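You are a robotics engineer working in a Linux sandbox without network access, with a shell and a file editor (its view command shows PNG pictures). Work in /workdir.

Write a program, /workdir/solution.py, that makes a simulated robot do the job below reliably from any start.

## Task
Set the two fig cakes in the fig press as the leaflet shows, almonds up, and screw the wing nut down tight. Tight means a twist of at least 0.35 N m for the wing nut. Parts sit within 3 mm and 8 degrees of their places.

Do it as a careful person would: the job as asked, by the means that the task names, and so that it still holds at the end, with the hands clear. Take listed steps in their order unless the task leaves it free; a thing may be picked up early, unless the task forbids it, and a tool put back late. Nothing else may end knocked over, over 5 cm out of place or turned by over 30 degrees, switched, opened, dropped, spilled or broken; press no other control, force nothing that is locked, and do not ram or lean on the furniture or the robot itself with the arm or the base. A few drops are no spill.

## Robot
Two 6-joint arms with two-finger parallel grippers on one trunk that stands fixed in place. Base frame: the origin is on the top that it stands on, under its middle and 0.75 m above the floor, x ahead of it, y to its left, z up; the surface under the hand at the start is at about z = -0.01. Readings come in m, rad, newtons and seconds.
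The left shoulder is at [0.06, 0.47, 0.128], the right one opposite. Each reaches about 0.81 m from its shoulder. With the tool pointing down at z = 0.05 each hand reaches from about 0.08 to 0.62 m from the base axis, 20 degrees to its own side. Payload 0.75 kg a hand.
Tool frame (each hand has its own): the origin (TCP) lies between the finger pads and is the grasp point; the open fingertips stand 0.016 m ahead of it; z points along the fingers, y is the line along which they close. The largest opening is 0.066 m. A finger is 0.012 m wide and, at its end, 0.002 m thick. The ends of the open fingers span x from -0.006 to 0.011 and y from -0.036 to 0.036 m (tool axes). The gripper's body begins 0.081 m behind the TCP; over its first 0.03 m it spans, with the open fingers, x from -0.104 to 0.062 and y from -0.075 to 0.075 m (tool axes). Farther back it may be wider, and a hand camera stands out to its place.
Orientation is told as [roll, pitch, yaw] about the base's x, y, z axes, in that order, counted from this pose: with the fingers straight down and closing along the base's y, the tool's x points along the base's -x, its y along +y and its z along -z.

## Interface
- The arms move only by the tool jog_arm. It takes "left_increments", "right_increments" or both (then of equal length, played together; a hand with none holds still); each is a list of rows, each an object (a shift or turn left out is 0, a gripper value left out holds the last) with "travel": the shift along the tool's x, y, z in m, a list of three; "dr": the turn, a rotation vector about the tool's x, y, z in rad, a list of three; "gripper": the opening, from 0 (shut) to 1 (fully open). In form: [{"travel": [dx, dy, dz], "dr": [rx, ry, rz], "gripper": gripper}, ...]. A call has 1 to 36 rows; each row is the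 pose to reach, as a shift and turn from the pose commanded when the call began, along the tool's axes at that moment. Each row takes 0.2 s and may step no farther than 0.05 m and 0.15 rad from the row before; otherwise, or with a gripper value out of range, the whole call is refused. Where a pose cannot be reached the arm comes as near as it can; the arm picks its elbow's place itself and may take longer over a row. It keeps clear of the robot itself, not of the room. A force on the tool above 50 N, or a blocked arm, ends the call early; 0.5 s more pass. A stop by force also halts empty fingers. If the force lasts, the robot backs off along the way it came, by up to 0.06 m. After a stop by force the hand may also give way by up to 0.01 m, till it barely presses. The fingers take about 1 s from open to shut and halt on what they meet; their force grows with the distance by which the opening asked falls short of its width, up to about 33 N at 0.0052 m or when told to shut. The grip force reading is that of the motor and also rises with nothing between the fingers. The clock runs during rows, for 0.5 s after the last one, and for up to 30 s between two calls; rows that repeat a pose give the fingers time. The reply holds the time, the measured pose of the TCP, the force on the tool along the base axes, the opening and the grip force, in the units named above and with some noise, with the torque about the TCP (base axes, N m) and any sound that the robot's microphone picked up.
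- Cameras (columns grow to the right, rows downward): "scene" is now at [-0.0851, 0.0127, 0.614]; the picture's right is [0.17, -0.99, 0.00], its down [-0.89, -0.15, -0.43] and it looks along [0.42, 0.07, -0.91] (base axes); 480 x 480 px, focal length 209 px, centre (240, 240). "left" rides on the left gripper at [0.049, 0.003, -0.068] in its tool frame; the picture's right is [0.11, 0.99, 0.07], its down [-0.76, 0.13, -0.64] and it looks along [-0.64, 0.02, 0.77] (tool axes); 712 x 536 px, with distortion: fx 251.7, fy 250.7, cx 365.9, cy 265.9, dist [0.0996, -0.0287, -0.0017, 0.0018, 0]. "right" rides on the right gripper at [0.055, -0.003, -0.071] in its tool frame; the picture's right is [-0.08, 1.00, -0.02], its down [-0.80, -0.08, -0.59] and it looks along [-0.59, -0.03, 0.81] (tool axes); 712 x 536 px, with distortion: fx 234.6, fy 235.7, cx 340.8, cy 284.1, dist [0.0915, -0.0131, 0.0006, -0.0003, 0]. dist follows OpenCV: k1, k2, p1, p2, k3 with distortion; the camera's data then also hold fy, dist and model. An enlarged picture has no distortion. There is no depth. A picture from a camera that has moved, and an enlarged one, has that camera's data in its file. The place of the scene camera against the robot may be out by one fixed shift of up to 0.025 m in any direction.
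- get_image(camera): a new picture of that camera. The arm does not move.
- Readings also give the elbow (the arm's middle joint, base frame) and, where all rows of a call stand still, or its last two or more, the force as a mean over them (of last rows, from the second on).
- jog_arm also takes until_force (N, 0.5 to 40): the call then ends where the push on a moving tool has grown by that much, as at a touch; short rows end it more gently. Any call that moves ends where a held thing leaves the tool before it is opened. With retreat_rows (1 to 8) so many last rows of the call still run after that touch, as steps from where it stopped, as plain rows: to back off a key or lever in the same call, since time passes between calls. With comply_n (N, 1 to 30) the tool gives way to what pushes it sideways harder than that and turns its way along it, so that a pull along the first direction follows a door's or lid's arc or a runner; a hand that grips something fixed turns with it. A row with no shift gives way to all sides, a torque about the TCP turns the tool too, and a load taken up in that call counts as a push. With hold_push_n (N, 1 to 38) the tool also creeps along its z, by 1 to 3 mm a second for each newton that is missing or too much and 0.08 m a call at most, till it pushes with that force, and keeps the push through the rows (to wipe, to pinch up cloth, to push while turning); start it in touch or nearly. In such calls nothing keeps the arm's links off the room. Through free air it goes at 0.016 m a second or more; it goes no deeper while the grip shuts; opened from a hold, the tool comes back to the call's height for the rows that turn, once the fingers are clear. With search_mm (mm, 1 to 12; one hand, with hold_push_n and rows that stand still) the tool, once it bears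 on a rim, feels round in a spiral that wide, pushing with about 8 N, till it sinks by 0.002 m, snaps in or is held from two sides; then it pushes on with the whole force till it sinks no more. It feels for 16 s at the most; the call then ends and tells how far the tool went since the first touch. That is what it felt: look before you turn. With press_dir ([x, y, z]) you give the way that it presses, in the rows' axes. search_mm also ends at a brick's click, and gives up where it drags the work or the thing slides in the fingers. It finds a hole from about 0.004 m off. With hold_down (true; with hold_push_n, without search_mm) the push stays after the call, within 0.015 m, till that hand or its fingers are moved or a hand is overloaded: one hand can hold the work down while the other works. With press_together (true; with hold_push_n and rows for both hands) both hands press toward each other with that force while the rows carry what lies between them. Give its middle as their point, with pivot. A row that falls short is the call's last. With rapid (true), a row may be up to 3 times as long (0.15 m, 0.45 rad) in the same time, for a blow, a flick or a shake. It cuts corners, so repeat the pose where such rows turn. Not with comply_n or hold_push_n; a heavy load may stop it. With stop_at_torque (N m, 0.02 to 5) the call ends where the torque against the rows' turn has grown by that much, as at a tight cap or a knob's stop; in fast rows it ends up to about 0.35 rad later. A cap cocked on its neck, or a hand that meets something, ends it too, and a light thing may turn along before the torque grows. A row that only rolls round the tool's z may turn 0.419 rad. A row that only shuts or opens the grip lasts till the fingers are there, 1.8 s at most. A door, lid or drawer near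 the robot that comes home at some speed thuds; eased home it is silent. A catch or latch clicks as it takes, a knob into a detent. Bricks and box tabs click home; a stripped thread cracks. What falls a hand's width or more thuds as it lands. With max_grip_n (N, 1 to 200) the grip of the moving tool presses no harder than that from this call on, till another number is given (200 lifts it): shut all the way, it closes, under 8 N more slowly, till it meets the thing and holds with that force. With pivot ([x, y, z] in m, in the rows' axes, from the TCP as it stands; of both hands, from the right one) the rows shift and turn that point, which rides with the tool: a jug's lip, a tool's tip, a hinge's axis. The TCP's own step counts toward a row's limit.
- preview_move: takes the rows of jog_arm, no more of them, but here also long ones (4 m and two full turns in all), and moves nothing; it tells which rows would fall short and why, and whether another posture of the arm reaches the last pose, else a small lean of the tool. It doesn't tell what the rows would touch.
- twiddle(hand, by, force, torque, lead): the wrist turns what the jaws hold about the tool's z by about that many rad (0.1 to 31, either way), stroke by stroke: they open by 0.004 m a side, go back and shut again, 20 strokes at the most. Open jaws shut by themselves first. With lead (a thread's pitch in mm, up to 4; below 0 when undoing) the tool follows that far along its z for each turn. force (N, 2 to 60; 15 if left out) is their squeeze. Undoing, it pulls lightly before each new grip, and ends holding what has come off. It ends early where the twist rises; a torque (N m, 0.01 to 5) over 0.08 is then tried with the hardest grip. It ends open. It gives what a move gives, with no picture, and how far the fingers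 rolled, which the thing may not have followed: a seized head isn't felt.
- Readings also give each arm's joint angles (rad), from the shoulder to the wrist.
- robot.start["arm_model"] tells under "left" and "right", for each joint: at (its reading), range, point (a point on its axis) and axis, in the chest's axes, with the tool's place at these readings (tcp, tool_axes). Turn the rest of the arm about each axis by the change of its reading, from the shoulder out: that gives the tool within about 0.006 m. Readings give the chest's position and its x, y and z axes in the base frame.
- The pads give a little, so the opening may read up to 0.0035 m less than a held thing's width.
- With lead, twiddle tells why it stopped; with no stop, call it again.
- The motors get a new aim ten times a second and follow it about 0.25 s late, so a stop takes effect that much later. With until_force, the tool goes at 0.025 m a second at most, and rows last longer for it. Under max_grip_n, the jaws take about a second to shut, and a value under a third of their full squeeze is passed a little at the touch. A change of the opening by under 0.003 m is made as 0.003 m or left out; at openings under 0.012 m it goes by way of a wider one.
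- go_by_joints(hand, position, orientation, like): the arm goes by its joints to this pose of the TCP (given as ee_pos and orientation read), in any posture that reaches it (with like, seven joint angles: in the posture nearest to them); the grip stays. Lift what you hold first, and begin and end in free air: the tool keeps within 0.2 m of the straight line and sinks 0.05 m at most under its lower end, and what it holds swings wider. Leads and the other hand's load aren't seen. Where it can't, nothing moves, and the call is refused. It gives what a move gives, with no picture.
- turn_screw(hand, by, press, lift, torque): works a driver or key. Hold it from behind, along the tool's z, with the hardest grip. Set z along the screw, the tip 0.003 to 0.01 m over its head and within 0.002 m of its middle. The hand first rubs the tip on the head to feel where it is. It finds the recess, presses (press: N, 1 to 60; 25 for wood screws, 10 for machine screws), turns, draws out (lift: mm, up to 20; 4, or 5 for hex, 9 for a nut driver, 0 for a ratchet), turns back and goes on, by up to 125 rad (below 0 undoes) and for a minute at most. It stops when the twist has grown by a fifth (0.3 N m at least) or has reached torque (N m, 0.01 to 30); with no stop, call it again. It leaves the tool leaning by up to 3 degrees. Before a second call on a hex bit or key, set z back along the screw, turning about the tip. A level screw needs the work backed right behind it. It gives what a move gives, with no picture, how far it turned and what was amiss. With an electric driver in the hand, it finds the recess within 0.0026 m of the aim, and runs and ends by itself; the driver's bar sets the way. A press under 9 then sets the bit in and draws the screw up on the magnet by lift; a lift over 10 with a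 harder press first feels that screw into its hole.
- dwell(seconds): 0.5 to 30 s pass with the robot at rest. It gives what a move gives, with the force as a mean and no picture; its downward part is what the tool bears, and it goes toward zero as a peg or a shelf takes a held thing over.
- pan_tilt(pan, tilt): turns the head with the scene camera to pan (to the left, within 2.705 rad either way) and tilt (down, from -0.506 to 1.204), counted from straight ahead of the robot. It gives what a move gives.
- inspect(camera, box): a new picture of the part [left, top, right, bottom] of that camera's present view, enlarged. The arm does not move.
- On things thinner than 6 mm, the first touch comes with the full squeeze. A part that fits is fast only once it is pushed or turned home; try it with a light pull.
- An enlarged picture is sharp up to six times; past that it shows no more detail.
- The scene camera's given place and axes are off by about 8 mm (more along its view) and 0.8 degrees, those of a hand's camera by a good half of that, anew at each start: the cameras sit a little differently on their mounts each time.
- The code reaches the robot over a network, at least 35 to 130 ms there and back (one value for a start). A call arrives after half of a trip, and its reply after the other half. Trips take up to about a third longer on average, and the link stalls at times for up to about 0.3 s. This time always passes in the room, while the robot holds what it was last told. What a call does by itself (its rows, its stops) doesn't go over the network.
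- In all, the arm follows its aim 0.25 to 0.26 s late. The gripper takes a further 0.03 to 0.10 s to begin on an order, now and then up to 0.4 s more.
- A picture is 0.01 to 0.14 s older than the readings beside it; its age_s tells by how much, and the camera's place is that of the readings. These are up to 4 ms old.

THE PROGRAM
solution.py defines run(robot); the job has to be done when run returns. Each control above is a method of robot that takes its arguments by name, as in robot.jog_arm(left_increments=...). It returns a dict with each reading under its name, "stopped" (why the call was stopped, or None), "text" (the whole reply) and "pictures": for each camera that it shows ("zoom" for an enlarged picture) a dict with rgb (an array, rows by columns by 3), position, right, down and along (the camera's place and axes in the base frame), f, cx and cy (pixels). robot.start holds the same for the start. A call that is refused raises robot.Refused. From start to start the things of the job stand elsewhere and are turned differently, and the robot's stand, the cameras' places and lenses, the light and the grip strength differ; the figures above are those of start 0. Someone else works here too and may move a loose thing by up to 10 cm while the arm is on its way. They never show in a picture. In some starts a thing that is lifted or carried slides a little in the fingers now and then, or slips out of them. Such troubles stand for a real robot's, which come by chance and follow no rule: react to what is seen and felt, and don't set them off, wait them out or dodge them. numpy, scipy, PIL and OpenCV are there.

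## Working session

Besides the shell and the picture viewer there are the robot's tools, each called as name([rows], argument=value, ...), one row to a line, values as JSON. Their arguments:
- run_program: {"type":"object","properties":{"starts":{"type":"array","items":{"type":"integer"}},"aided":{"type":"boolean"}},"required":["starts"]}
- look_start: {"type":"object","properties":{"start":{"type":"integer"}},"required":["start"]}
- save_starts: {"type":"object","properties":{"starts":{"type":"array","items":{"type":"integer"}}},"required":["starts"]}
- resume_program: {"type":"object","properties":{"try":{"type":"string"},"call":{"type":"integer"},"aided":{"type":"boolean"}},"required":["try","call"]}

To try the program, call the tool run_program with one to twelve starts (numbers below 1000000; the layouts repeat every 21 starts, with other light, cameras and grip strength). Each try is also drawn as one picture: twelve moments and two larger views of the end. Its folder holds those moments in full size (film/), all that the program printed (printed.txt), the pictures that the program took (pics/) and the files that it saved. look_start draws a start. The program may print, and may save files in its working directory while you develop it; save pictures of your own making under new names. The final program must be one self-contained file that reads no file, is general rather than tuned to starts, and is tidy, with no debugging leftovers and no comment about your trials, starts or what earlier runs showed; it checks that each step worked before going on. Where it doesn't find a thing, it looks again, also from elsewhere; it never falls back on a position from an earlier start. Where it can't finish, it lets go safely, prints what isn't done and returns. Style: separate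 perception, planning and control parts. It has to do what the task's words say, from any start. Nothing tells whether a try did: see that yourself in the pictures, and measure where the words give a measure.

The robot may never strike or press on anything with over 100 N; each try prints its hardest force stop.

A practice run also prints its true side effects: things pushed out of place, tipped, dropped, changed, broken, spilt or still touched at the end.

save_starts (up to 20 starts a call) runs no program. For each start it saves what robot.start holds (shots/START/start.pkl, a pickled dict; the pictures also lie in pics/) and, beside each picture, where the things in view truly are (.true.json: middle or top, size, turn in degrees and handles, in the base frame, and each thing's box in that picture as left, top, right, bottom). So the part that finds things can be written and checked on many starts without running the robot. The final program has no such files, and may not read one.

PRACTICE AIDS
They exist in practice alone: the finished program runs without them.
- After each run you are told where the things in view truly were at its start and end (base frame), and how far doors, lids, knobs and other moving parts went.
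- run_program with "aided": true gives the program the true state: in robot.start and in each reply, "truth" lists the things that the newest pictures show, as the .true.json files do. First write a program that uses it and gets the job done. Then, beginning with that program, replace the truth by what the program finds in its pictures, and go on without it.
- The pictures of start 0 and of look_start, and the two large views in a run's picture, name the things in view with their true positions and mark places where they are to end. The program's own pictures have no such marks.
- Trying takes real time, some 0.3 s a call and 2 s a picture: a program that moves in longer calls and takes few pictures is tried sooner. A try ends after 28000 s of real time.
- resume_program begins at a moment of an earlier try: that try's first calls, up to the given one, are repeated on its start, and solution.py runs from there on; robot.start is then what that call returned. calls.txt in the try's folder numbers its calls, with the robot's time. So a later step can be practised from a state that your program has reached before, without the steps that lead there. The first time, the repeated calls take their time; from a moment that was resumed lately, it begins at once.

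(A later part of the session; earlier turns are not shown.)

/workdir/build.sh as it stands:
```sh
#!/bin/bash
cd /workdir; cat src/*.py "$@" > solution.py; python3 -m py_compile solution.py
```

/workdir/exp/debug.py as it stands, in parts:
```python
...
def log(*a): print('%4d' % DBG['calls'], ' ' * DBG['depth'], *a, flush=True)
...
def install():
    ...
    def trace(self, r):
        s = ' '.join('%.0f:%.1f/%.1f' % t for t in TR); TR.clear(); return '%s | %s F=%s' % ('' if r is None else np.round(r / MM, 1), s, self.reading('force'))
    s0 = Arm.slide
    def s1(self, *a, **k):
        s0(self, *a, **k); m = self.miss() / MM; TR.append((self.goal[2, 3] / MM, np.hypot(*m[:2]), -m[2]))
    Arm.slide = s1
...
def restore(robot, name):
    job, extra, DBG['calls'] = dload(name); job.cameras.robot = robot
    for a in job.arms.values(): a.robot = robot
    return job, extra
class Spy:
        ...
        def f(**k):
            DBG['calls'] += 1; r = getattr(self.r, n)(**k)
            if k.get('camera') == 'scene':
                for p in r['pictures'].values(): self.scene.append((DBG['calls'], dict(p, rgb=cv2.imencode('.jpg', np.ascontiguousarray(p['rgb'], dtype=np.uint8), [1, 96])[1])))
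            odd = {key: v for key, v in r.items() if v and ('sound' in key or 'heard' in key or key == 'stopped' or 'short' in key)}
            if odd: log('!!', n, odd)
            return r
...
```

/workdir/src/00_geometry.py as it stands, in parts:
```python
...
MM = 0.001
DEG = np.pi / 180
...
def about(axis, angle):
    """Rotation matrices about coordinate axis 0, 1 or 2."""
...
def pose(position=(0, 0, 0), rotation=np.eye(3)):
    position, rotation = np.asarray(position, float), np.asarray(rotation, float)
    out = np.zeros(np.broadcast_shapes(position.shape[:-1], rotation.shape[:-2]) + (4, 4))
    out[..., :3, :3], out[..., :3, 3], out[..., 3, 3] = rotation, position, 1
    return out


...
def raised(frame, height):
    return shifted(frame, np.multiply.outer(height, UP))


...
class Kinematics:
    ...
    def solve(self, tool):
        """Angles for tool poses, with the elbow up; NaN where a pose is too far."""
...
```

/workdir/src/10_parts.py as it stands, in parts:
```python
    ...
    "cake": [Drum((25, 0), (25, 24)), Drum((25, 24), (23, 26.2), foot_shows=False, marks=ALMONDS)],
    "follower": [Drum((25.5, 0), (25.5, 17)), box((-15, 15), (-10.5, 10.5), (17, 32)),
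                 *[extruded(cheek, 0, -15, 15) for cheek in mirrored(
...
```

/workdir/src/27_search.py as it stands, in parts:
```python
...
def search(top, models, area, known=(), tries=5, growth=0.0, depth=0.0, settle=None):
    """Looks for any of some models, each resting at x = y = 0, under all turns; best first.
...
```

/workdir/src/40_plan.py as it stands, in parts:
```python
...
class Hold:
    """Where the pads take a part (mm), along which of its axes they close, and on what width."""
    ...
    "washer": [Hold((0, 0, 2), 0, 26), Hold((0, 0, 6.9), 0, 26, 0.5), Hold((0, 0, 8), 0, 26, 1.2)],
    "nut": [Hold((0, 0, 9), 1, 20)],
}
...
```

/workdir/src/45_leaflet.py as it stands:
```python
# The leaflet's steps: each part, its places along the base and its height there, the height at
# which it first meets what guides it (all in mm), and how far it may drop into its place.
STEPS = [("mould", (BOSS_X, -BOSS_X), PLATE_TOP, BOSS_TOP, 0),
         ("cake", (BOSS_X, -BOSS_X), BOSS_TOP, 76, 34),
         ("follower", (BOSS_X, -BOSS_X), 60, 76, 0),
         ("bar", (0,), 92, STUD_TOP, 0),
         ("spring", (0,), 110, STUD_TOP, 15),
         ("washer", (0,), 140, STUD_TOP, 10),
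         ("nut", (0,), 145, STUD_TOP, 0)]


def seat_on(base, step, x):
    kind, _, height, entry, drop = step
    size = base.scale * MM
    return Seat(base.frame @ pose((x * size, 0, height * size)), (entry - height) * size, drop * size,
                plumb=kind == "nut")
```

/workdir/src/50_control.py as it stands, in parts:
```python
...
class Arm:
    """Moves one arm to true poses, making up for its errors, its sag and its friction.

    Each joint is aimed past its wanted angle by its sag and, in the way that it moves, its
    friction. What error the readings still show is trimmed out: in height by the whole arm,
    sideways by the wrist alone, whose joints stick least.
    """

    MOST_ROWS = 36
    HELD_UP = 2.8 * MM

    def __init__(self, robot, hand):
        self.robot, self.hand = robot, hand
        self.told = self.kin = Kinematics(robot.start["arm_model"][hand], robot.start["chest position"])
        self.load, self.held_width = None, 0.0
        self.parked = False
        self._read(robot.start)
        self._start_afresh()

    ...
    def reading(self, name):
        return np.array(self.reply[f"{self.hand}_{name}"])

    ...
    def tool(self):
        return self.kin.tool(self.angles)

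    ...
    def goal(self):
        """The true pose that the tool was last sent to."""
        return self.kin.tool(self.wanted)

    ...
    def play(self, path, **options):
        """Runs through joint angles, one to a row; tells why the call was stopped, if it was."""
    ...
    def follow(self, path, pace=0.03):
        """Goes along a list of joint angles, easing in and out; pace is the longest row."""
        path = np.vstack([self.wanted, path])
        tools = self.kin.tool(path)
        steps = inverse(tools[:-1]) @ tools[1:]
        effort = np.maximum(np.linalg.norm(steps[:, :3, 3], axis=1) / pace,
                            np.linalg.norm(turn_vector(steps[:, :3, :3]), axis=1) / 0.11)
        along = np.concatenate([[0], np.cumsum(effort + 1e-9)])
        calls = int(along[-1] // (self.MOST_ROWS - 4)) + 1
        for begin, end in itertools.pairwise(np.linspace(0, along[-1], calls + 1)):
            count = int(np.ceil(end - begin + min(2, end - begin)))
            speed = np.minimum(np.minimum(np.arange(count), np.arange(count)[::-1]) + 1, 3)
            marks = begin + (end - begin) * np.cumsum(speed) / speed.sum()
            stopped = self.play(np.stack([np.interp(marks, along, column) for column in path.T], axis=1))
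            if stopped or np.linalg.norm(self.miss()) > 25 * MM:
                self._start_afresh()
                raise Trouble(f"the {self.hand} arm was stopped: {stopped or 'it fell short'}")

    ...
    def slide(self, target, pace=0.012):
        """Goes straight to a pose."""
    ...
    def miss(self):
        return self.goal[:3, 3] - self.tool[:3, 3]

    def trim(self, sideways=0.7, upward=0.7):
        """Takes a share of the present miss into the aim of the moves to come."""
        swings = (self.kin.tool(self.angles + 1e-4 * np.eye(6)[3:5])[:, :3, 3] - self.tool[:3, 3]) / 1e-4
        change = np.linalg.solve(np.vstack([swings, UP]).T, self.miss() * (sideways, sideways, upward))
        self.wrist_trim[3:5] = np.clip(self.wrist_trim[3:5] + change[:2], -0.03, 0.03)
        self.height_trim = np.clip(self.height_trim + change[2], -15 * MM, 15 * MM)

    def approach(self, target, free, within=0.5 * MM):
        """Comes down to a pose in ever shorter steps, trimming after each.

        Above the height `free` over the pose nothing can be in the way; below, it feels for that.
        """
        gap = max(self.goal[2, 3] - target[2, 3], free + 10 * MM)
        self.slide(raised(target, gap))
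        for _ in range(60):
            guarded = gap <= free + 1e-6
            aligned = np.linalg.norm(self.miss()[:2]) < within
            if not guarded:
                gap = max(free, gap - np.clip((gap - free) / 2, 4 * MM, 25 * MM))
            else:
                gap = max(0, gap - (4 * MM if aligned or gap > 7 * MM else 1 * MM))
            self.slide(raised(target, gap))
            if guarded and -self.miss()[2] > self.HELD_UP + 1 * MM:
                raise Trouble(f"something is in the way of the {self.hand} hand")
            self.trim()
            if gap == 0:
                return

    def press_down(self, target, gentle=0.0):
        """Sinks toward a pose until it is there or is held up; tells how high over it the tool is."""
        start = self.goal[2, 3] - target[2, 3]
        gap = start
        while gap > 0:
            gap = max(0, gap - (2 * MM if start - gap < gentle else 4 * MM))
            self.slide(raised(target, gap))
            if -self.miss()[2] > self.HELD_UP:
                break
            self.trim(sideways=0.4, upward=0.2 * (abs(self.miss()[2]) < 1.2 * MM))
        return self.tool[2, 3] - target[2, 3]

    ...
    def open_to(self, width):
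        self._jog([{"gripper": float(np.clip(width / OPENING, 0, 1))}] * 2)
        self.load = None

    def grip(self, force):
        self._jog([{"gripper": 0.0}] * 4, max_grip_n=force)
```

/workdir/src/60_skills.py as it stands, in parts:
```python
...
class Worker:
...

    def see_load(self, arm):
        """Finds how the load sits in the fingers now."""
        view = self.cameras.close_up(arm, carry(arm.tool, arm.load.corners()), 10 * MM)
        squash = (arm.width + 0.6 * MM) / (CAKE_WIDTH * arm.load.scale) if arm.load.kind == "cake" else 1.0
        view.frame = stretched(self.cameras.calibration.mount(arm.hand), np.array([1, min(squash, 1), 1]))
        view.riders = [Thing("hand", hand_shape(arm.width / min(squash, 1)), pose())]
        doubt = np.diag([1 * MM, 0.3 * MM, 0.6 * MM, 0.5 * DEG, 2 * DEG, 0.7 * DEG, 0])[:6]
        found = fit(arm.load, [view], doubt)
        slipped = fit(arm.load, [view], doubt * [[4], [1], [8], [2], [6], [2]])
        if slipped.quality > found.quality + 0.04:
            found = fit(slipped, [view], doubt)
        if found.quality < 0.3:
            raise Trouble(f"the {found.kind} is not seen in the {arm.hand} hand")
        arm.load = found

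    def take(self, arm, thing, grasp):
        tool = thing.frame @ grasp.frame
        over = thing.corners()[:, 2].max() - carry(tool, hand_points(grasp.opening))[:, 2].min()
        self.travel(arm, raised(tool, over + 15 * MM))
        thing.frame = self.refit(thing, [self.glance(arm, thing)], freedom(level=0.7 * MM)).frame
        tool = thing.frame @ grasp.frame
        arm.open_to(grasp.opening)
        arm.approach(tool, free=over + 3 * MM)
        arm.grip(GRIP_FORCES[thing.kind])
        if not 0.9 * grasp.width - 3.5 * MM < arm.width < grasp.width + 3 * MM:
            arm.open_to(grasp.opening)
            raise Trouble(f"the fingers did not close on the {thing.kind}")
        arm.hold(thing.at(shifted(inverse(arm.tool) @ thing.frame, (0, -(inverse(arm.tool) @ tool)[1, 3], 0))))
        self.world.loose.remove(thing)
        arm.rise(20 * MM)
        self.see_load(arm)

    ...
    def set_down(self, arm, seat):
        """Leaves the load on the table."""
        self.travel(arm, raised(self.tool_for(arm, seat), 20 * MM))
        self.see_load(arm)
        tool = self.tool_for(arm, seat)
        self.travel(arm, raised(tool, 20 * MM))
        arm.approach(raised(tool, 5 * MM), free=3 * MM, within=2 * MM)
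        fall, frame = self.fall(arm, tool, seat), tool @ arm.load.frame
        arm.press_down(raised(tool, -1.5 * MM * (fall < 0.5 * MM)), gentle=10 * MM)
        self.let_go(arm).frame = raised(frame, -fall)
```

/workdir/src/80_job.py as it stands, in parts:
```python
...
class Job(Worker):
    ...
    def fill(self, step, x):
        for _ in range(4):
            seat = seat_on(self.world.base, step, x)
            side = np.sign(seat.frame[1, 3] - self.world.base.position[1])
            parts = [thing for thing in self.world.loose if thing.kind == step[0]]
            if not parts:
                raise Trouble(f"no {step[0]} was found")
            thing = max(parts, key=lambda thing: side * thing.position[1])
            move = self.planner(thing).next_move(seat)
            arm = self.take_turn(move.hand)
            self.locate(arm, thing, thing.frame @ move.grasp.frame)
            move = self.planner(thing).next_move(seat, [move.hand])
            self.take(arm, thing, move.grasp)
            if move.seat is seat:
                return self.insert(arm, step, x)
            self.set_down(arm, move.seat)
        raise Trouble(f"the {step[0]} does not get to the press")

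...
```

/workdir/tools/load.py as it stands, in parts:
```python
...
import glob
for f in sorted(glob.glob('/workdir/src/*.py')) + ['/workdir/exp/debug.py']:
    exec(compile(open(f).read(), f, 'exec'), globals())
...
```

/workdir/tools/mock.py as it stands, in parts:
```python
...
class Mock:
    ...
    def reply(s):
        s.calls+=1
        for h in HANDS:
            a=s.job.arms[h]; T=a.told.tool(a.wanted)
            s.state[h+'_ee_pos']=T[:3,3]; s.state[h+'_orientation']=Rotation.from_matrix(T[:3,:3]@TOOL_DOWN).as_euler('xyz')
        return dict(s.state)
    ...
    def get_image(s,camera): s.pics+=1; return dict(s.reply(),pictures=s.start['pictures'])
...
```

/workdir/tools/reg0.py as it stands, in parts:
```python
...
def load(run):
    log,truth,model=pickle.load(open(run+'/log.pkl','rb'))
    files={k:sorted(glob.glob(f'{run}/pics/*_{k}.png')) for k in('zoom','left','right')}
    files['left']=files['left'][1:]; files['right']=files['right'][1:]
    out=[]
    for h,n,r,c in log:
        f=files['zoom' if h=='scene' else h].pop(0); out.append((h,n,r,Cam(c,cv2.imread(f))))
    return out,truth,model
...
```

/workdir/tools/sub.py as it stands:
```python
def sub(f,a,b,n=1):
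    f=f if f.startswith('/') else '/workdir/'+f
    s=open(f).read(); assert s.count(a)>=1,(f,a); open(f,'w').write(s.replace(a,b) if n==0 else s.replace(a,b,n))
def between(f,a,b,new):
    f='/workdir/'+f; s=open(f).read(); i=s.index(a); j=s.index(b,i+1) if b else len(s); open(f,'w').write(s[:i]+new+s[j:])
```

```bash
cd /workdir && cat > tools/brief.py <<'EOF'
"""condensed log: python3 tools/brief.py RUN [from-call [to-call]]"""
import sys,re
lo=int(sys.argv[2]) if len(sys.argv)>2 else 0; hi=int(sys.argv[3]) if len(sys.argv)>3 else 1e9
L=open('/workdir/runs/%s/out.txt'%sys.argv[1]).read().split('\n'); out=[]; n=0
for i,l in enumerate(L):
    m=re.match(r'\s*(\d+)\s+(.*)',l)
    if m: n=int(m[1]); l=m[2]
    if not lo<=n<=hi: continue
    l=re.sub(r'\[ +','[',re.sub(r' +',' ',l))
    if l.startswith('fit#'):
        if re.match(r'\s*%d\s+fit#'%n,L[i+1]): continue
        out.append(re.sub(r'fit#(\d+) (\w\w\w)\w* q=0(\S+) .*',r'#\1\2\3',l))
    elif l.startswith('fill'): out.append('\n%d '%n+l.split('= ')[1].split(' t=')[0].upper())
    elif l.startswith('next_move'):
        if 'fit#' in L[i-1]: out.append(re.sub(r'next_move -> (\w)\w* cost (\S+) lean (\S+) .*',r'<\1 c\2 l\3>',l))
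    elif l.startswith('grip'): out.append(l.split()[2])
    elif l.startswith('press_down'): out.append('down'+l.split()[2])
    elif l.startswith('recover'): out.append('\n   !!%d %s'%(n,l[25:110]))
    elif l.startswith(('approach','rise','see_load','aim_at','survey','prepare','polish','Setback')): pass
    else: out.append('{'+l[:200]+'}')
print(*out)
EOF
for s in 5 8 2; do python3 tools/brief.py 015_start$s; done
```

```text
80 MOULD 70 #1mou.62 <l c0.2 l10> #3mou.58 w=56.7 #5mou.67 #6bas.60 #8mou.72 down1.8 #9mou.72 
150 MOULD -70 #10mou.64 <l c0.7 l0> #11mou.68 w=57.5 #13mou.78 #14bas.68 #16mou.77 down2.0 #17mou.71 
220 CAKE 70 #18cak.62 <l c0.8 l10> #19cak.62 w=44.3 #21cak.56 #22mou.74 #24cak.62 down-0.0 #26cak.53 
292 CAKE -70 #28cak.55 <l c1.2 l-10> #30cak.58 w=43.2 #32cak.58 #33mou.74 #35cak.56 down2.0 #37cak.53 
361 FOLLOWER 70 #39fol.51 <l c1.5 l20> #40fol.68 w=38.9 #42fol.65 #43mou.72 #46fol.61 down2.8 #48fol.54 
430 FOLLOWER -70 #50fol.51 <r c0.2 l-10> #52fol.51 w=38.9 #54fol.54 #55mou.72 #57fol.57 down1.7 #59fol.56 
500 BAR 0 #60bar.73 <r c1.4 l-10> #61bar.79 w=19.7 #63bar.85 #64stu.77 #66bar.80 down3.4 #67bar.72 
582 SPRING 0 #68spr.64 <r c1.5 l-10> #69spr.65 w=16.5 #71spr.75 #73stu.60 #75spr.82 down2.6 #76spr.70 
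662 WASHER 0 #77was.81 <r c0.9 l-10> #78was.82 w=24.0 #80was.83 #81stu.61 #83was.91 down22.3 #84stu.61 #86was.91 down-3.4 #87was.75 
757 NUT 0 
   !!757 there is no way to move the nut')  
776 NUT 0 
   !!776 there is no way to move the nut')  
791 NUT 0 
   !!791 there is no way to move the nut')  
806 NUT 0 
   !!806 there is no way to move the nut')  {end t=849 cpu=75} {}

85 MOULD 70 #1mou.63 <l c0.2 l10> #2mou.63 w=54.7 #4mou.73 #5bas.63 #7mou.72 down1.8 #8mou.71 
150 MOULD -70 #9mou.61 <r c0.2 l10> #10mou.61 w=54.2 #12mou.69 #13bas.66 #15mou.71 down2.0 #16mou.73 
219 CAKE 70 #18cak.63 <l c1.9 l-20> #20cak.54 w=40.1 #22cak.60 #23mou.62 #25cak.54 down0.8 #27cak.53 
287 CAKE -70 #28cak.67 <r c0.8 l-10> #29cak.64 w=40.1 #31cak.67 #32mou.67 #34cak.66 down-0.5 #36cak.58 
351 FOLLOWER 70 #38fol.58 <l c0.0 l0> #40fol.51 w=37.1 #42fol.58 #44mou.56 #46fol.60 down1.7 #48fol.55 
421 FOLLOWER -70 #50fol.58 <r c0.2 l0> #51fol.60 w=37.1 {!! jog_arm {'stopped': 'stopped in row 2 (right hand): the held thing left the tool; the commanded pose is now the measured one'}} 
   !!448 the follower slipped out of the right hand') 39:0.4/-2.1 43:0.3/-0.9 49:0.8/-1.1 
472 FOLLOWER -70 #53fol.55 <r c0.2 l0> #55fol.55 w=37.1 #57fol.59 #58mou.74 #60fol.59 down13.7 #61mou.78 #63fol.60 down1.3 #65fol.53 
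565 BAR 0 #66bar.76 <r c2.3 l-20> #67bar.91 w=18.5 #69bar.90 #71stu.59 #73bar.90 down65.4 #75stu.59 #77bar.89 down3.9 #78bar.79 
677 SPRING 0 #79spr.69 <l c1.0 l0> #80spr.71 w=15.5 #82spr.79 #83stu.68 #85spr.81 down3.8 #86spr.62 
756 WASHER 0 #87was.86 <l c0.5 l0> #88was.87 w=23.6 #90was.86 #91stu.66 #93was.80 down0.4 #94was.63 
825 NUT 0 #96nut.58 <l c6.0 l0> #98nut.55 w=17.6 #100nut.62 #101stu.66 #103nut.63 {screw } {Traceback (most recent call last):} { File "solution.py", line 1971, in run} { try: main(spy)} { ~~~~^^^^^} { File "solution.py", line 1967, in main} { def main(robot): run_plain(robot)} { ~~~~~~~~~^^^^^^^} { File "solution.py", line 1875, in run} { Job(robot).work()} { ~~~~~~~~~~~~~~~^^} { File "solution.py", line 1866, in work} { self.fill(*todo[0])} { ~~~~~~~~~^^^^^^^^^^} { File "solution.py", line 1910, in g} { try: r = f(self, *a, **k)} { ~^^^^^^^^^^^^^^^} { File "solution.py", line 1854, in fill} { return self.insert(arm, step, x)} { ~~~~~~~~~~~^^^^^^^^^^^^^^} { File "solution.py", line 1814, in insert} { return self.screw(arm, seat, tool)} { ~~~~~~~~~~^^^^^^^^^^^^^^^^^} { File "solution.py", line 1910, in g} { try: r = f(self, *a, **k)} { ~^^^^^^^^^^^^^^^} { File "solution.py", line 1859, in screw} { raise SystemError("stop")} {SystemError: stop} {end t=936 cpu=112} {}

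80 MOULD 70 #1mou.65 <l c0.2 l10> #2mou.66 w=53.2 #4mou.69 #5bas.70 #7mou.73 down1.4 #8mou.72 
148 MOULD -70 #9mou.61 <r c0.5 l10> #10mou.66 w=53.0 #12mou.67 #14bas.56 #16mou.71 down6.0 #17bas.63 #19mou.72 down1.8 #20mou.65 
250 CAKE 70 #22cak.58 <l c0.8 l-10> #23cak.60 w=39.9 #25cak.65 #26mou.73 #28cak.66 down-0.7 #29cak.61 
322 CAKE -70 #30cak.62 <l c0.8 l10> #31cak.64 w=40.3 #33cak.65 #34mou.71 #36cak.66 down-1.1 #38cak.52 
383 FOLLOWER 70 #40fol.58 <l c0.0 l0> #42fol.56 w=36.5 #44fol.63 #45mou.74 #47fol.60 down2.0 #49fol.60 
452 FOLLOWER -70 #51fol.48 <r c0.7 l-10> #53fol.52 w=36.5 #55fol.56 #56mou.70 #58fol.54 
   !!500 something is in the way of the right hand') 122:0.1/-0.4 116:0.6/0.2 112:0.8/0.2 110: #60fol.55 down2.8 
543 FOLLOWER -70 #62fol.53 <r c0.7 l-10> #64fol.56 w=36.5 #66fol.56 #67mou.64 #69fol.57 
   !!589 something is in the way of the right hand') 123:0.5/-2.7 117:1.0/-4.7 113:0.8/-1.0 11 #71fol.56 down2.4 
632 FOLLOWER -70 #73fol.49 <r c0.7 l-10> #75fol.53 w=36.5 #77fol.56 #78mou.68 #80fol.55 down13.2 #81mou.71 #83fol.54 down2.5 #85fol.50 
730 BAR 0 #86bar.79 <r c3.2 l0> #87bar.81 w=18.2 #89bar.88 #91bar.86 down0.9 #93bar.57 <l c1.0 l0> #95bar.57 w=18.2 #98bar.82 #99stu.65 #101bar.79 down2.5 #102bar.79 
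867 SPRING 0 #103spr.68 <l c1.2 l-10> #104spr.71 w=14.8 #106spr.51 #107stu.68 #109spr.82 down3.4 #110spr.78 
946 WASHER 0 #111was.78 <l c1.6 l20> #112was.89 w=22.2 #114was.90 #115stu.74 #117was.83 down12.0 #118stu.68 #120was.83 down-0.3 #121was.78 
1048 NUT 0 #123nut.58 <r c7.1 l0> #125nut.58 w=17.3 #127nut.69 #129nut.73 down2.4 #130nut.60 <l c5.0 l0> #132nut.55 w=17.5 #134nut.64 #135stu.61 #137nut.67 {screw } {Traceback (most recent call last):} { File "solution.py", line 1971, in run} { try: main(spy)} { ~~~~^^^^^} { File "solution.py", line 1967, in main} { def main(robot): run_plain(robot)} { ~~~~~~~~~^^^^^^^} { File "solution.py", line 1875, in run} { Job(robot).work()} { ~~~~~~~~~~~~~~~^^} { File "solution.py", line 1866, in work} { self.fill(*todo[0])} { ~~~~~~~~~^^^^^^^^^^} { File "solution.py", line 1910, in g} { try: r = f(self, *a, **k)} { ~^^^^^^^^^^^^^^^} { File "solution.py", line 1854, in fill} { return self.insert(arm, step, x)} { ~~~~~~~~~~~^^^^^^^^^^^^^^} { File "solution.py", line 1814, in insert} { return self.screw(arm, seat, tool)} { ~~~~~~~~~~^^^^^^^^^^^^^^^^^} { File "solution.py", line 1910, in g} { try: r = f(self, *a, **k)} { ~^^^^^^^^^^^^^^^} { File "solution.py", line 1859, in screw} { raise SystemError("stop")} {SystemError: stop} {end t=1259 cpu=93} {}
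```

```bash
cd /workdir && sed -i "s/    else: out.append('{'+l\[:200\]+'}')/    elif m or not l.startswith((' ','Traceback')): out.append('{'+l[:200]+'}')/" tools/brief.py; grep -h -B1 "press_down -> \(1[0-9]\|2[0-9]\|6[0-9]*\)\." runs/015_start{5,8,2}/out.txt | cut -c1-260; grep -h -B3 "TROUBLE" runs/015_start2/out.txt | grep -v Setb| cut -c1-260
```

```text
 706   approach ->  | 195:1.9/0.7 187:1.4/1.4 183:0.6/2.5 179:1.0/0.7 178:1.0/1.4 177:0.1/-0.3 173:0.2/-0.6 172:0.4/0.2 F=[-1.  -0.5 -1.1]
 708   press_down -> 22.3 | 170:0.5/2.3 168:1.0/3.8 F=[1.2 3.3 3.6]
--
 518   approach ->  | 126:1.9/-2.8 121:2.2/1.5 117:1.4/-0.3 115:0.4/0.7 111:1.6/-1.1 110:1.4/-2.3 109:1.1/-1.8 108:1.1/-0.9 F=[-1.9 -3.8 -0.9]
 520   press_down -> 13.7 | 106:0.5/1.3 104:1.0/2.8 F=[0.  1.8 2.5]
--
 609   approach ->  | 196:0.5/-1.4 190:0.5/-1.8 186:0.4/-0.9 184:0.3/0.9 180:0.0/0.4 177:0.2/-0.1 F=[ 5.2 15.4  1.6]
 614   press_down -> 65.4 | 175:1.0/0.6 173:0.4/-0.6 171:0.9/1.5 169:1.1/1.2 165:0.2/3.0 F=[ 0.2  0.8 -3.3]
--
 202   approach ->  | 83:0.5/1.1 77:0.4/3.1 73:0.2/0.7 72:0.6/0.7 71:0.8/-0.4 70:0.9/-0.4 69:1.8/-3.9 68:1.7/-2.9 67:0.8/-1.5 66:0.8/-0.5 65:1.6/0.1 F=[4.  6.1 1.7]
 205   press_down -> 6.0 | 63:0.2/0.5 61:0.3/2.5 59:0.1/3.4 F=[-2.  -4.7  0.9]
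--
 681   approach ->  | 122:0.1/-1.5 116:0.9/-0.8 112:0.8/0.2 110:0.7/0.3 109:0.5/-2.8 108:0.8/-2.1 107:1.0/-1.2 106:0.5/0.1 105:0.5/-0.5 104:0.5/0.6 103:1.2/-0.6 F=[-0.9 -3.4 -0.1]
 685   press_down -> 13.2 | 101:2.2/-0.3 99:1.4/0.7 97:0.6/2.7 95:0.6/3.4 F=[2.1 4.8 3.3]
--
 994   approach ->  | 179:1.7/1.7 172:1.1/2.9 168:0.9/0.3 165:0.2/-1.6 161:0.4/0.6 160:0.4/1.5 159:0.3/-0.8 158:0.5/-0.6 F=[ 2.3 -2.3  3.8]
 999   press_down -> 12.0 | 156:0.4/1.3 154:0.3/2.3 152:0.3/2.4 150:0.4/2.0 146:0.4/2.9 F=[ 1.2 -0.2  3.4]
 491    fit#58 follower q=0.54 d=[-0.  -0.   0.3] r=[0.1 0.5 0.1]
 491   see_load -> [(array([ 5. , -0.1, 19.2]), array([ -9.9,   0. , -56.4]), 'w', 36.5)]
 500  recover TROUBLE Trouble('something is in the way of the right hand') 122:0.1/-0.4 116:0.6/0.2 112:0.8/0.2 110:0.8/-3.2 109:0.9/-2.2 108:1.2/-1.3 107:0.3/-0.1 103:2.3/3.8
--
 581    fit#69 follower q=0.57 d=[ 0.  -0.1  0.3] r=[0.2 0.4 0. ]
 581   see_load -> [(array([ 5. , -0.1, 20.5]), array([ -9.3,   0.3, -56.5]), 'w', 36.5)]
 589  recover TROUBLE Trouble('something is in the way of the right hand') 123:0.5/-2.7 117:1.0/-4.7 113:0.8/-1.0 111:0.5/-0.2 110:0.6/0.4 109:0.3/1.5 105:1.6/4.2
```

```bash
cd /workdir && grep -h "press_down\|approach ->" runs/015_start{5,8,2}/out.txt runs/014_start*/out.txt | python3 -c "
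import sys,re
P=[];A=[]
for l in sys.stdin:
    m=re.search(r'/(\S+) F=\[(.*)\]',l); F=list(map(float,m[2].split()))
    (P if 'press' in l else A).append((float(m[1]),F[2],l.split()[3]))
print('press',*['%.1f/%.0f(%s)'%p for p in sorted(P)])
print('appr',*['%.1f/%.0f'%p[:2] for p in sorted(A,key=lambda p:p[1])[-15:]])
"; sed -n '/def _aim_for/,/return trimmed/p' src/50_control.py >/dev/null; grep -h "approach ->" runs/015_start2/out.txt | sed -n '11,17p' | cut -c1-250
```

```text
press -3.4/3(-3.4) -1.4/4(-1.4) -1.1/2(-1.1) -0.7/3(-0.7) -0.5/4(-0.5) -0.3/3(-0.3) -0.0/3(-0.0) 0.4/4(0.4) 0.7/4(0.7) 0.8/3(0.8) 0.9/3(0.9) 1.3/3(1.3) 1.4/5(1.4) 1.4/6(1.4) 1.7/5(1.7) 1.7/6(1.7) 1.8/3(1.8) 1.8/11(1.8) 1.8/11(1.8) 2.0/3(2.0) 2.0/4(2.0) 2.0/4(2.0) 2.0/10(2.0) 2.4/7(2.4) 2.4/13(2.4) 2.5/3(2.5) 2.5/4(2.5) 2.6/6(2.6) 2.7/2(2.7) 2.8/2(13.7) 2.8/4(2.8) 2.8/9(2.8) 2.9/3(12.0) 3.0/-3(65.4) 3.1/6(3.4) 3.2/3(9.1) 3.4/1(6.0) 3.4/3(13.2) 3.4/6(3.4) 3.4/11(3.4) 3.5/9(5.0) 3.8/4(22.3) 3.8/7(3.8) 3.8/11(3.8) 3.9/4(3.9) 3.9/17(3.9) 4.0/7(4.0) 4.0/17(4.0) 4.1/12(4.1) 4.5/19(4.5)
appr 0.6/4 0.1/4 0.7/4 0.5/4 0.3/4 -0.3/4 0.3/4 0.1/4 -0.6/4 0.1/4 0.1/5 0.2/5 0.1/5 0.9/5 1.2/6
 430   approach ->  | 121:1.1/0.2 116:1.3/1.1 112:0.4/0.3 110:0.4/0.1 106:0.7/-0.9 105:0.8/-1.4 104:0.8/-0.5 103:0.5/0.5 F=[-0.2 -0.1  2.9]
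 475   approach ->  | 68:2.4/0.2 61:2.5/1.3 57:0.8/1.2 53:0.2/0.7 49:0.2/-1.1 45:0.2/-0.2 41:0.6/0.4 37:0.5/0.0 36:0.2/0.0 33:0.4/0.2 F=[0.9 1.7 2.9]
 514   approach ->  | 51:0.7/3.6 45:1.4/5.0 41:0.5/0.8 39:0.4/-0.2 36:0.6/0.5 F=[1.8 0.6 4.1]
 565   approach ->  | 69:1.5/2.2 61:1.8/1.9 57:1.1/1.0 54:1.3/-0.3 50:0.7/-0.5 46:0.5/0.4 42:0.8/0.4 38:1.7/-0.4 37:0.8/-0.8 36:0.3/-0.2 34:1.2/0.1 F=[2.1 1.5 4.6]
 603   approach ->  | 52:1.2/3.8 46:1.8/4.6 42:1.2/2.0 40:0.8/0.4 37:0.8/-0.2 F=[-0.2  1.2  3.2]
 653   approach ->  | 68:1.4/2.4 61:1.4/2.7 57:0.5/0.2 53:0.3/0.8 49:1.4/0.2 45:1.0/-0.1 41:0.8/-0.1 37:0.3/-0.1 33:0.6/-0.4 33:0.5/-0.4 F=[1.5 0.2 3.2]
 681   approach ->  | 122:0.1/-1.5 116:0.9/-0.8 112:0.8/0.2 110:0.7/0.3 109:0.5/-2.8 108:0.8/-2.1 107:1.0/-1.2 106:0.5/0.1 105:0.5/-0.5 104:0.5/0.6 103:1.2/-0.6 F=[-0.9 -3.4 -0.1]
```

```bash
cd /workdir && python3 - <<'EOF'
exec(open('/workdir/tools/sub.py').read())
f='src/45_leaflet.py'
sub(f,"60, 76, 0","62, 76, 0"); sub(f,"92,","96,"); sub(f,"110,","114,"); sub(f,"140,","144,"); sub(f,"145,","149,")
sub('src/10_parts.py',"(-10.5, 10.5), (17, 32))","(-10.5, 10.5), (17, 34))")
sub('src/40_plan.py','"nut": [Hold((0, 0, 9), 1, 20)]','"nut": [Hold((-2.5, 0, 9.5), 1, 20)]')
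f='src/50_control.py'
sub(f,"    HELD_UP = 2.8 * MM\n","")
sub(f,"    def trim(self",'''    def held_up(self):
        """Whether something keeps the tool from sinking; friction alone shows as a smaller force."""
        lag = -self.miss()[2]
        return lag > 7 * MM or (lag > 2 * MM and self.reading("force")[2] > 8)

    def trim(self''')
sub(f,"guarded and -self.miss()[2] > self.HELD_UP + 1 * MM","guarded and self.held_up()")
sub(f,"if -self.miss()[2] > self.HELD_UP:","if self.held_up():")
sub(f,'''        """Takes a share of the present miss into the aim of the moves to come."""
''','''        """Takes a share of the present miss into the aim of the moves to come.

        A tool that has run ahead in height, and only waits for its goal, needs no trim.
        """
        sent, gone = self.goal[2, 3] - self.last_heights[0], self.tool[2, 3] - self.last_heights[1]
        if abs(gone) < 0.5 * MM and self.miss()[2] * sent < 0:
            upward = 0.0
''')
sub(f,'''        path = np.vstack([self.wanted, path])
''','''        self.last_heights = self.goal[2, 3], self.tool[2, 3]
        path = np.vstack([self.wanted, path])
''')
sub(f,"        self.parked = False\n        self._read","        self.parked = False\n        self.last_heights = 0.0, 0.0\n        self._read")
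sub(f,"upward=0.2 * (abs(self.miss()[2]) < 1.2 * MM))","upward=0.3 * (self.reading(\"force\")[2] < 5))")
sub('exp/debug.py',"np.hypot(*m[:2]), -m[2]))","np.hypot(*m[:2]), -m[2], self.reading('force')[2]))")
sub('exp/debug.py',"'%.0f:%.1f/%.1f'","'%.0f:%.1f/%.1f/%.0f'",0)
EOF
cat > exp/n1.py <<'EOF'
def state(arm, tag):
    log(tag, 'tool', arm.tool[:3, 3] / MM, 'miss', arm.miss() / MM, 'q6 %.0f' % (arm.angles[5] / DEG), 'lag %.1f' % ((arm.aim - arm.angles)[5] / DEG), 'F', arm.reading('force'), 'T', arm.reading('wrist_torque').round(2).tolist(), 'w %.1f' % (arm.width / MM))
def nut_truth(robot, hand):
    r = robot.get_image(camera=hand); T = r['truth']
    T = T if isinstance(T, list) else sum((v if isinstance(v, list) else v.get('things', []) for v in T.values() if isinstance(v, (list, dict))), [])
    log('TRUTH', [(t['name'][-4:], t['centre'], t['yaw'], t['tilt'], t['foot_top_z']) for t in T if t['name'] in ('wing nut', 'press base', 'brass washer')])
def main(robot):
    job, (seat, tool) = restore(robot, '/workdir/runs/015_start8/ck_screw.pkl'); arm = [a for a in job.arms.values() if a.load][0]
    state(arm, 'begin'); nut_truth(robot, arm.hand); log('seat', seat.frame[:3, 3] / MM, 'nut', (arm.tool @ arm.load.frame)[:3, 3] / MM)
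    for i in range(14):
        arm.slide(raised(arm.goal, -1 * MM)); arm.trim(0.4, 0); state(arm, 'down')
        if arm.held_up(): break
    nut_truth(robot, arm.hand)
    c = (arm.goal @ arm.load.frame)[:3, 3]
    while arm.wanted[5] < 2.5:
        arm.slide(pose(c, about(2, -30 * DEG)) @ pose(-c) @ arm.goal); state(arm, 'turn')
    log(arm.reply['text'])
    nut_truth(robot, arm.hand)
    for i in range(5):
        arm.slide(raised(arm.goal, 1.5 * MM)); state(arm, 'up')
    nut_truth(robot, arm.hand)
EOF
./build.sh exp/debug.py exp/n1.py
```

```text
(no output)
```

resume_program(try="015_start8", call=875, aided=true)

```text
start 8: the program ran to its end; ended at 969 s after 27 calls; force stops 0; side effects: fig nut is still touched; picture: runs/016_start8/film.png
truly, at the start (base frame, m): press base middle [0.217, 0.069, 0.072], turned -95.0 degrees; steel mould middle [0.101, 0.306, 0.016], turned -55.0 degrees; fig cake middle [0.164, -0.14, 0.016], turned 153.0 degrees; wooden follower middle [0.173, 0.332, 0.015], turned -91.0 degrees; steel mould middle [0.313, -0.149, 0.016], turned -77.0 degrees; fig cake middle [0.164, -0.231, 0.016], turned 48.0 degrees; wooden follower middle [0.3, -0.24, 0.015], turned -49.0 degrees; press bar middle [0.391, -0.117, 0.002], turned -102.0 degrees; press spring middle [0.319, 0.421, 0.015], turned 88.0 degrees; brass washer middle [0.325, 0.346, 0.014], turned 85.0 degrees; wing nut middle [0.355, 0.281, 0.013], turned 94.0 degrees; leaflet middle [0.517, 0.387, 0.129], turned -100.0 degrees; peg board middle [0.325, 0.346, 0.005], turned -81.0 degrees; fig board middle [0.153, -0.185, -0.002], turned -87.0 degrees
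truly, at the end (base frame, m): press base middle [0.215, 0.071, 0.072], turned -95.0 degrees; steel mould middle [0.221, 0.137, 0.042], turned 105.0 degrees; wooden follower middle [0.221, 0.137, 0.074], turned -95.0 degrees; steel mould middle [0.209, 0.005, 0.042], turned -172.0 degrees; wooden follower middle [0.209, 0.005, 0.074], turned -95.0 degrees; press bar middle [0.215, 0.072, 0.093], turned -96.0 degrees; press spring middle [0.215, 0.071, 0.115], turned 144.0 degrees; brass washer middle [0.215, 0.071, 0.132], turned 57.0 degrees; wing nut middle [0.215, 0.071, 0.153], turned -36.0 degrees; fig board middle [0.153, -0.185, -0.002], turned -87.0 degrees; peg board middle [0.325, 0.346, 0.005], turned -81.0 degrees; leaflet middle [0.517, 0.387, 0.129], turned -100.0 degrees
 901  up tool [211.2  73.5 159. ] miss [ 1.7 -1.9  6.1] q6 146 lag 0.2 F [ -0.4   3.6 -14.7] T [-0.25, -0.01, 0.01] w 17.5
 902  TRUTH [('base', [0.215, 0.071, 0.072], -95.0, 0, [-0.007, 0.152]), ('sher', [0.215, 0.071, 0.132], 57.0, 0, [0.129, 0.134]), (' nut', [0.215, 0.071, 0.153
 902  end t=650 cpu=1
```

```bash
cd /workdir && cat runs/016_start8/out.txt | cut -c1-260 | grep -v "^right\|^chest\|^head"
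```

```text
 875  begin tool [215.3  66.5 172.3] miss [ 0.3 -0.1 -0.6] q6 27 lag -0.0 F [ 0.1 -0.1  3.8] T [0.26, 0.03, -0.01] w 17.6
 876  TRUTH [('base', [0.217, 0.069, 0.072], -95.0, 0, [-0.007, 0.152]), ('sher', [0.217, 0.069, 0.132], 57.0, 0, [0.129, 0.134]), (' nut', [0.216, 0.069, 0.166], 84.0, 2, [0.153, 0.18])]
 876  seat [215.7  69.8 130.6] nut [215.7  69.9 154. ]
 877  down tool [215.3  66.6 170.9] miss [ 0.3 -0.1 -0.2] q6 27 lag -0.1 F [-0.4 -1.3  2.9] T [0.26, 0.06, 0.04] w 17.6
 878  down tool [216.6  66.8 170.7] miss [-1.  -0.3 -1. ] q6 27 lag -0.2 F [ 0.8 -1.   2.5] T [0.23, 0.15, -0.02] w 17.6
 879  down tool [217.1  67.  169.7] miss [-1.5 -0.5 -1. ] q6 27 lag -0.1 F [ 0.4 -0.6  3.1] T [0.24, 0.04, -0.01] w 17.6
 880  down tool [215.9  67.1 168. ] miss [-0.3 -0.6 -0.3] q6 27 lag 0.1 F [ 1.  -1.5  3.8] T [0.23, 0.04, -0.01] w 17.6
 881  down tool [215.8  66.4 167. ] miss [-0.2  0.1 -0.3] q6 27 lag 0.1 F [-0.3  0.5  2.5] T [0.26, 0.09, -0.03] w 17.6
 882  down tool [216.1  66.6 165.4] miss [-0.5 -0.1  0.3] q6 27 lag 0.1 F [ 0.6 -0.8  3.9] T [0.25, 0.02, -0.02] w 17.6
 883  down tool [216.1  66.6 165.2] miss [-0.5 -0.1 -0.5] q6 27 lag 0.1 F [ 1.2 -1.5  3.8] T [0.23, 0.07, -0.03] w 17.6
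 884  down tool [215.7  66.5 164.4] miss [-0.1 -0.  -0.7] q6 27 lag -0.1 F [-0.7  2.6  2. ] T [-0.15, -0.17, 0.0] w 17.6
 885  down tool [215.8  66.5 163.3] miss [-0.2 -0.  -0.6] q6 27 lag -0.1 F [ 1.3 -1.1  3.3] T [0.26, 0.03, 0.01] w 17.6
 886  down tool [215.8  66.5 163. ] miss [-0.2 -0.  -1.3] q6 27 lag -0.1 F [ 0.4 -0.2  3.7] T [0.25, 0.07, -0.02] w 17.6
 887  down tool [215.6  66.6 161.5] miss [ 0.  -0.1 -0.8] q6 27 lag -0.0 F [ 0.4 -1.4  3.9] T [0.22, 0.03, -0.03] w 17.6
 888  down tool [215.9  66.7 159.9] miss [-0.3 -0.2 -0.2] q6 27 lag -0.1 F [-0.2  2.5  1.8] T [0.24, 0.07, -0.02] w 17.6
 889  down tool [215.7  66.7 159.2] miss [-0.1 -0.2 -0.5] q6 27 lag -0.0 F [-0.2 -0.2  3. ] T [0.32, 0.08, 0.0] w 17.6
 890  down tool [215.7  66.7 159.2] miss [-0.1 -0.2 -1.5] q6 27 lag 0.0 F [ 1.5 -3.2 12.1] T [0.43, 0.1, 0.0] w 17.6
 891  TRUTH [('base', [0.217, 0.068, 0.072], -95.0, 0, [-0.007, 0.152]), ('sher', [0.217, 0.068, 0.132], 57.0, 0, [0.129, 0.134]), (' nut', [0.217, 0.068, 0.153], 84.0, 0, [0.141, 0.165])]
 892  turn tool [214.4  66.9 158.9] miss [-0.4  0.1 -1.3] q6 57 lag 0.3 F [-2.1  6.7  0.7] T [-0.12, -0.22, 0.04] w 17.6
 893  turn tool [213.3  67.8 158.9] miss [-0.5  0.4 -1.2] q6 87 lag 0.2 F [-1.   5.8 -0.3] T [-0.16, -0.19, 0.07] w 17.6
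 894  turn tool [213.   68.9 158.7] miss [-0.6  1.  -1. ] q6 116 lag 0.5 F [-2.1  7.9 -2.4] T [-0.26, -0.06, 0.04] w 17.5
 895  turn tool [213.4  70.4 158.7] miss [-0.5  1.2 -1. ] q6 146 lag 0.5 F [ 2.2 -2.   1.7] T [-0.18, -0.09, 0.07] w 17.5
 895  clock: 964.7
left_ee_pos: [0.2129, 0.0664, 0.1595]
left_orientation: [-0.015, -0.005, 2.527]
left_force: [2.2, -2.0, 1.7]
left_wrist_torque: [-0.18, -0.09, 0.07]
left_grip_width: 0.0175
left_finger_force: 22.2
left_joint angles: [1.215, 0.269, 0.0, 1.442, -0.01, 1.443, -2.541]
left_elbow: [0.1079, 0.3412, 0.401]
left joints allow a turn about the tool's z of: [0.349, -5.585]
 896  TRUTH [('base', [0.217, 0.068, 0.072], -95.0, 0, [-0.007, 0.152]), ('sher', [0.217, 0.068, 0.132], 57.0, 0, [0.129, 0.134]), (' nut', [0.217, 0.068, 0.153], -35.0, 0, [0.14, 0.165])]
 897  up tool [213.4  70.4 158.7] miss [-0.5  1.2  0.5] q6 146 lag 0.3 F [ 1.4  0.4 -3.4] T [-0.08, -0.08, 0.03] w 17.5
 898  up tool [213.2  70.7 158.7] miss [-0.3  0.9  2. ] q6 146 lag 0.3 F [ 1.  -0.1 -6.3] T [-0.33, -0.19, 0.03] w 17.5
 899  up tool [212.5  71.9 158.8] miss [ 0.4 -0.3  3.4] q6 146 lag 0.2 F [ 1.5 -0.3 -8.9] T [-0.31, 0.01, 0.04] w 17.5
 900  up tool [211.6  73.1 159. ] miss [ 1.3 -1.5  4.7] q6 146 lag 0.1 F [ -0.9   4.1 -14. ] T [-0.28, -0.06, -0.01] w 17.5
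 901  up tool [211.2  73.5 159. ] miss [ 1.7 -1.9  6.1] q6 146 lag 0.2 F [ -0.4   3.6 -14.7] T [-0.25, -0.01, 0.01] w 17.5
 902  TRUTH [('base', [0.215, 0.071, 0.072], -95.0, 0, [-0.007, 0.152]), ('sher', [0.215, 0.071, 0.132], 57.0, 0, [0.129, 0.134]), (' nut', [0.215, 0.071, 0.153], -36.0, 0, [0.14, 0.165])]
 902  end t=650 cpu=1
```

```bash
cd /workdir && python3 - <<'EOF'
s=open('/workdir/exp/n1.py').read(); s=s[:s.index('def main')]
s+='''def main(robot):
    job, (seat, tool) = restore(robot, '/workdir/runs/015_start8/ck_screw.pkl'); arm = [a for a in job.arms.values() if a.load][0]
    arm.press_down(raised(arm.goal, -16 * MM), 20 * MM)
    c = (arm.goal @ arm.load.frame)[:3, 3]
    def spun(T, a, dz=0): return raised(pose(c, about(2, -a)) @ pose(-c) @ T, -dz)
    def stroke(a, dz=0, n=None, **k):
        s = np.linspace(0, 1, (n or int(abs(a) / 0.13)) + 2)[1:]; T = arm.goal
        return arm.play(arm.kin.solve(np.array([spun(T, a * u, dz * u) for u in s])), **k)
    stroke(-np.pi); state(arm, 'back'); arm.slide(raised(arm.goal, -arm.miss()[2] - 0.5 * MM)); state(arm, 'ease'); top = arm.goal; nut_truth(robot, arm.hand)
    for i in range(16):
        st = stroke(np.pi, 0.6 * MM, stop_at_torque=0.2); state(arm, 'stroke %d' % i)
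        if st: break
        z = arm.tool[2, 3]; arm.open_to(34 * MM); arm.slide(raised(arm.goal, 28 * MM)); stroke(-np.pi)
        top[2, 3] = z; arm.approach(top, free=5 * MM); arm.grip(25)
        if i % 3 == 0: nut_truth(robot, arm.hand)
    nut_truth(robot, arm.hand); arm.grip(200)
    for i in range(14):
        if arm.wanted[5] > 2.9: break
        stroke(5 * DEG); state(arm, 'tight')
        if i % 3 == 2: nut_truth(robot, arm.hand)
    nut_truth(robot, arm.hand)
'''
open('/workdir/exp/n1.py','w').write(s)
EOF
./build.sh exp/debug.py exp/n1.py
```

```text
(no output)
```

resume_program(try="015_start8", call=875, aided=true)

```text
start 8: the program ran to its end; ended at 1229 s after 176 calls; force stops 0; side effects: fig nut is still touched; picture: runs/017_start8/film.png
truly, at the start (base frame, m): press base middle [0.217, 0.069, 0.072], turned -95.0 degrees; steel mould middle [0.101, 0.306, 0.016], turned -55.0 degrees; fig cake middle [0.164, -0.14, 0.016], turned 153.0 degrees; wooden follower middle [0.173, 0.332, 0.015], turned -91.0 degrees; steel mould middle [0.313, -0.149, 0.016], turned -77.0 degrees; fig cake middle [0.164, -0.231, 0.016], turned 48.0 degrees; wooden follower middle [0.3, -0.24, 0.015], turned -49.0 degrees; press bar middle [0.391, -0.117, 0.002], turned -102.0 degrees; press spring middle [0.319, 0.421, 0.015], turned 88.0 degrees; brass washer middle [0.325, 0.346, 0.014], turned 85.0 degrees; wing nut middle [0.355, 0.281, 0.013], turned 94.0 degrees; leaflet middle [0.517, 0.387, 0.129], turned -100.0 degrees; peg board middle [0.325, 0.346, 0.005], turned -81.0 degrees; fig board middle [0.153, -0.185, -0.002], turned -87.0 degrees
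truly, at the end (base frame, m): press base middle [0.219, 0.069, 0.072], turned 15.0 degrees; steel mould middle [0.155, 0.052, 0.042], turned -145.0 degrees; wooden follower middle [0.155, 0.053, 0.073], turned 13.0 degrees; steel mould middle [0.284, 0.086, 0.042], turned -65.0 degrees; wooden follower middle [0.284, 0.085, 0.073], turned 14.0 degrees; press bar middle [0.219, 0.069, 0.092], turned 14.0 degrees; press spring middle [0.219, 0.07, 0.115], turned -103.0 degrees; brass washer middle [0.219, 0.069, 0.131], turned 172.0 degrees; wing nut middle [0.219, 0.069, 0.146], turned -147.0 degrees; fig board middle [0.153, -0.185, -0.002], turned -87.0 degrees; peg board middle [0.325, 0.346, 0.005], turned -81.0 degrees; leaflet middle [0.517, 0.387, 0.129], turned -100.0 degrees
1050  tight tool [213.4  68.3 155.3] miss [-0.2  0.3 -3.2] q6 91 lag 1.8 F [-4.3  7.1 -4.3] T [-0.24, -0.05, 0.2] w 17.5
1051  TRUTH [('base', [0.219, 0.069, 0.072], 15.0, 0, [-0.007, 0.152]), ('sher', [0.219, 0.069, 0.131], 172.0, 0, [0.129, 0.134]), (' nut', [0.219, 0.069, 0.146
1051  end t=345 cpu=1
```

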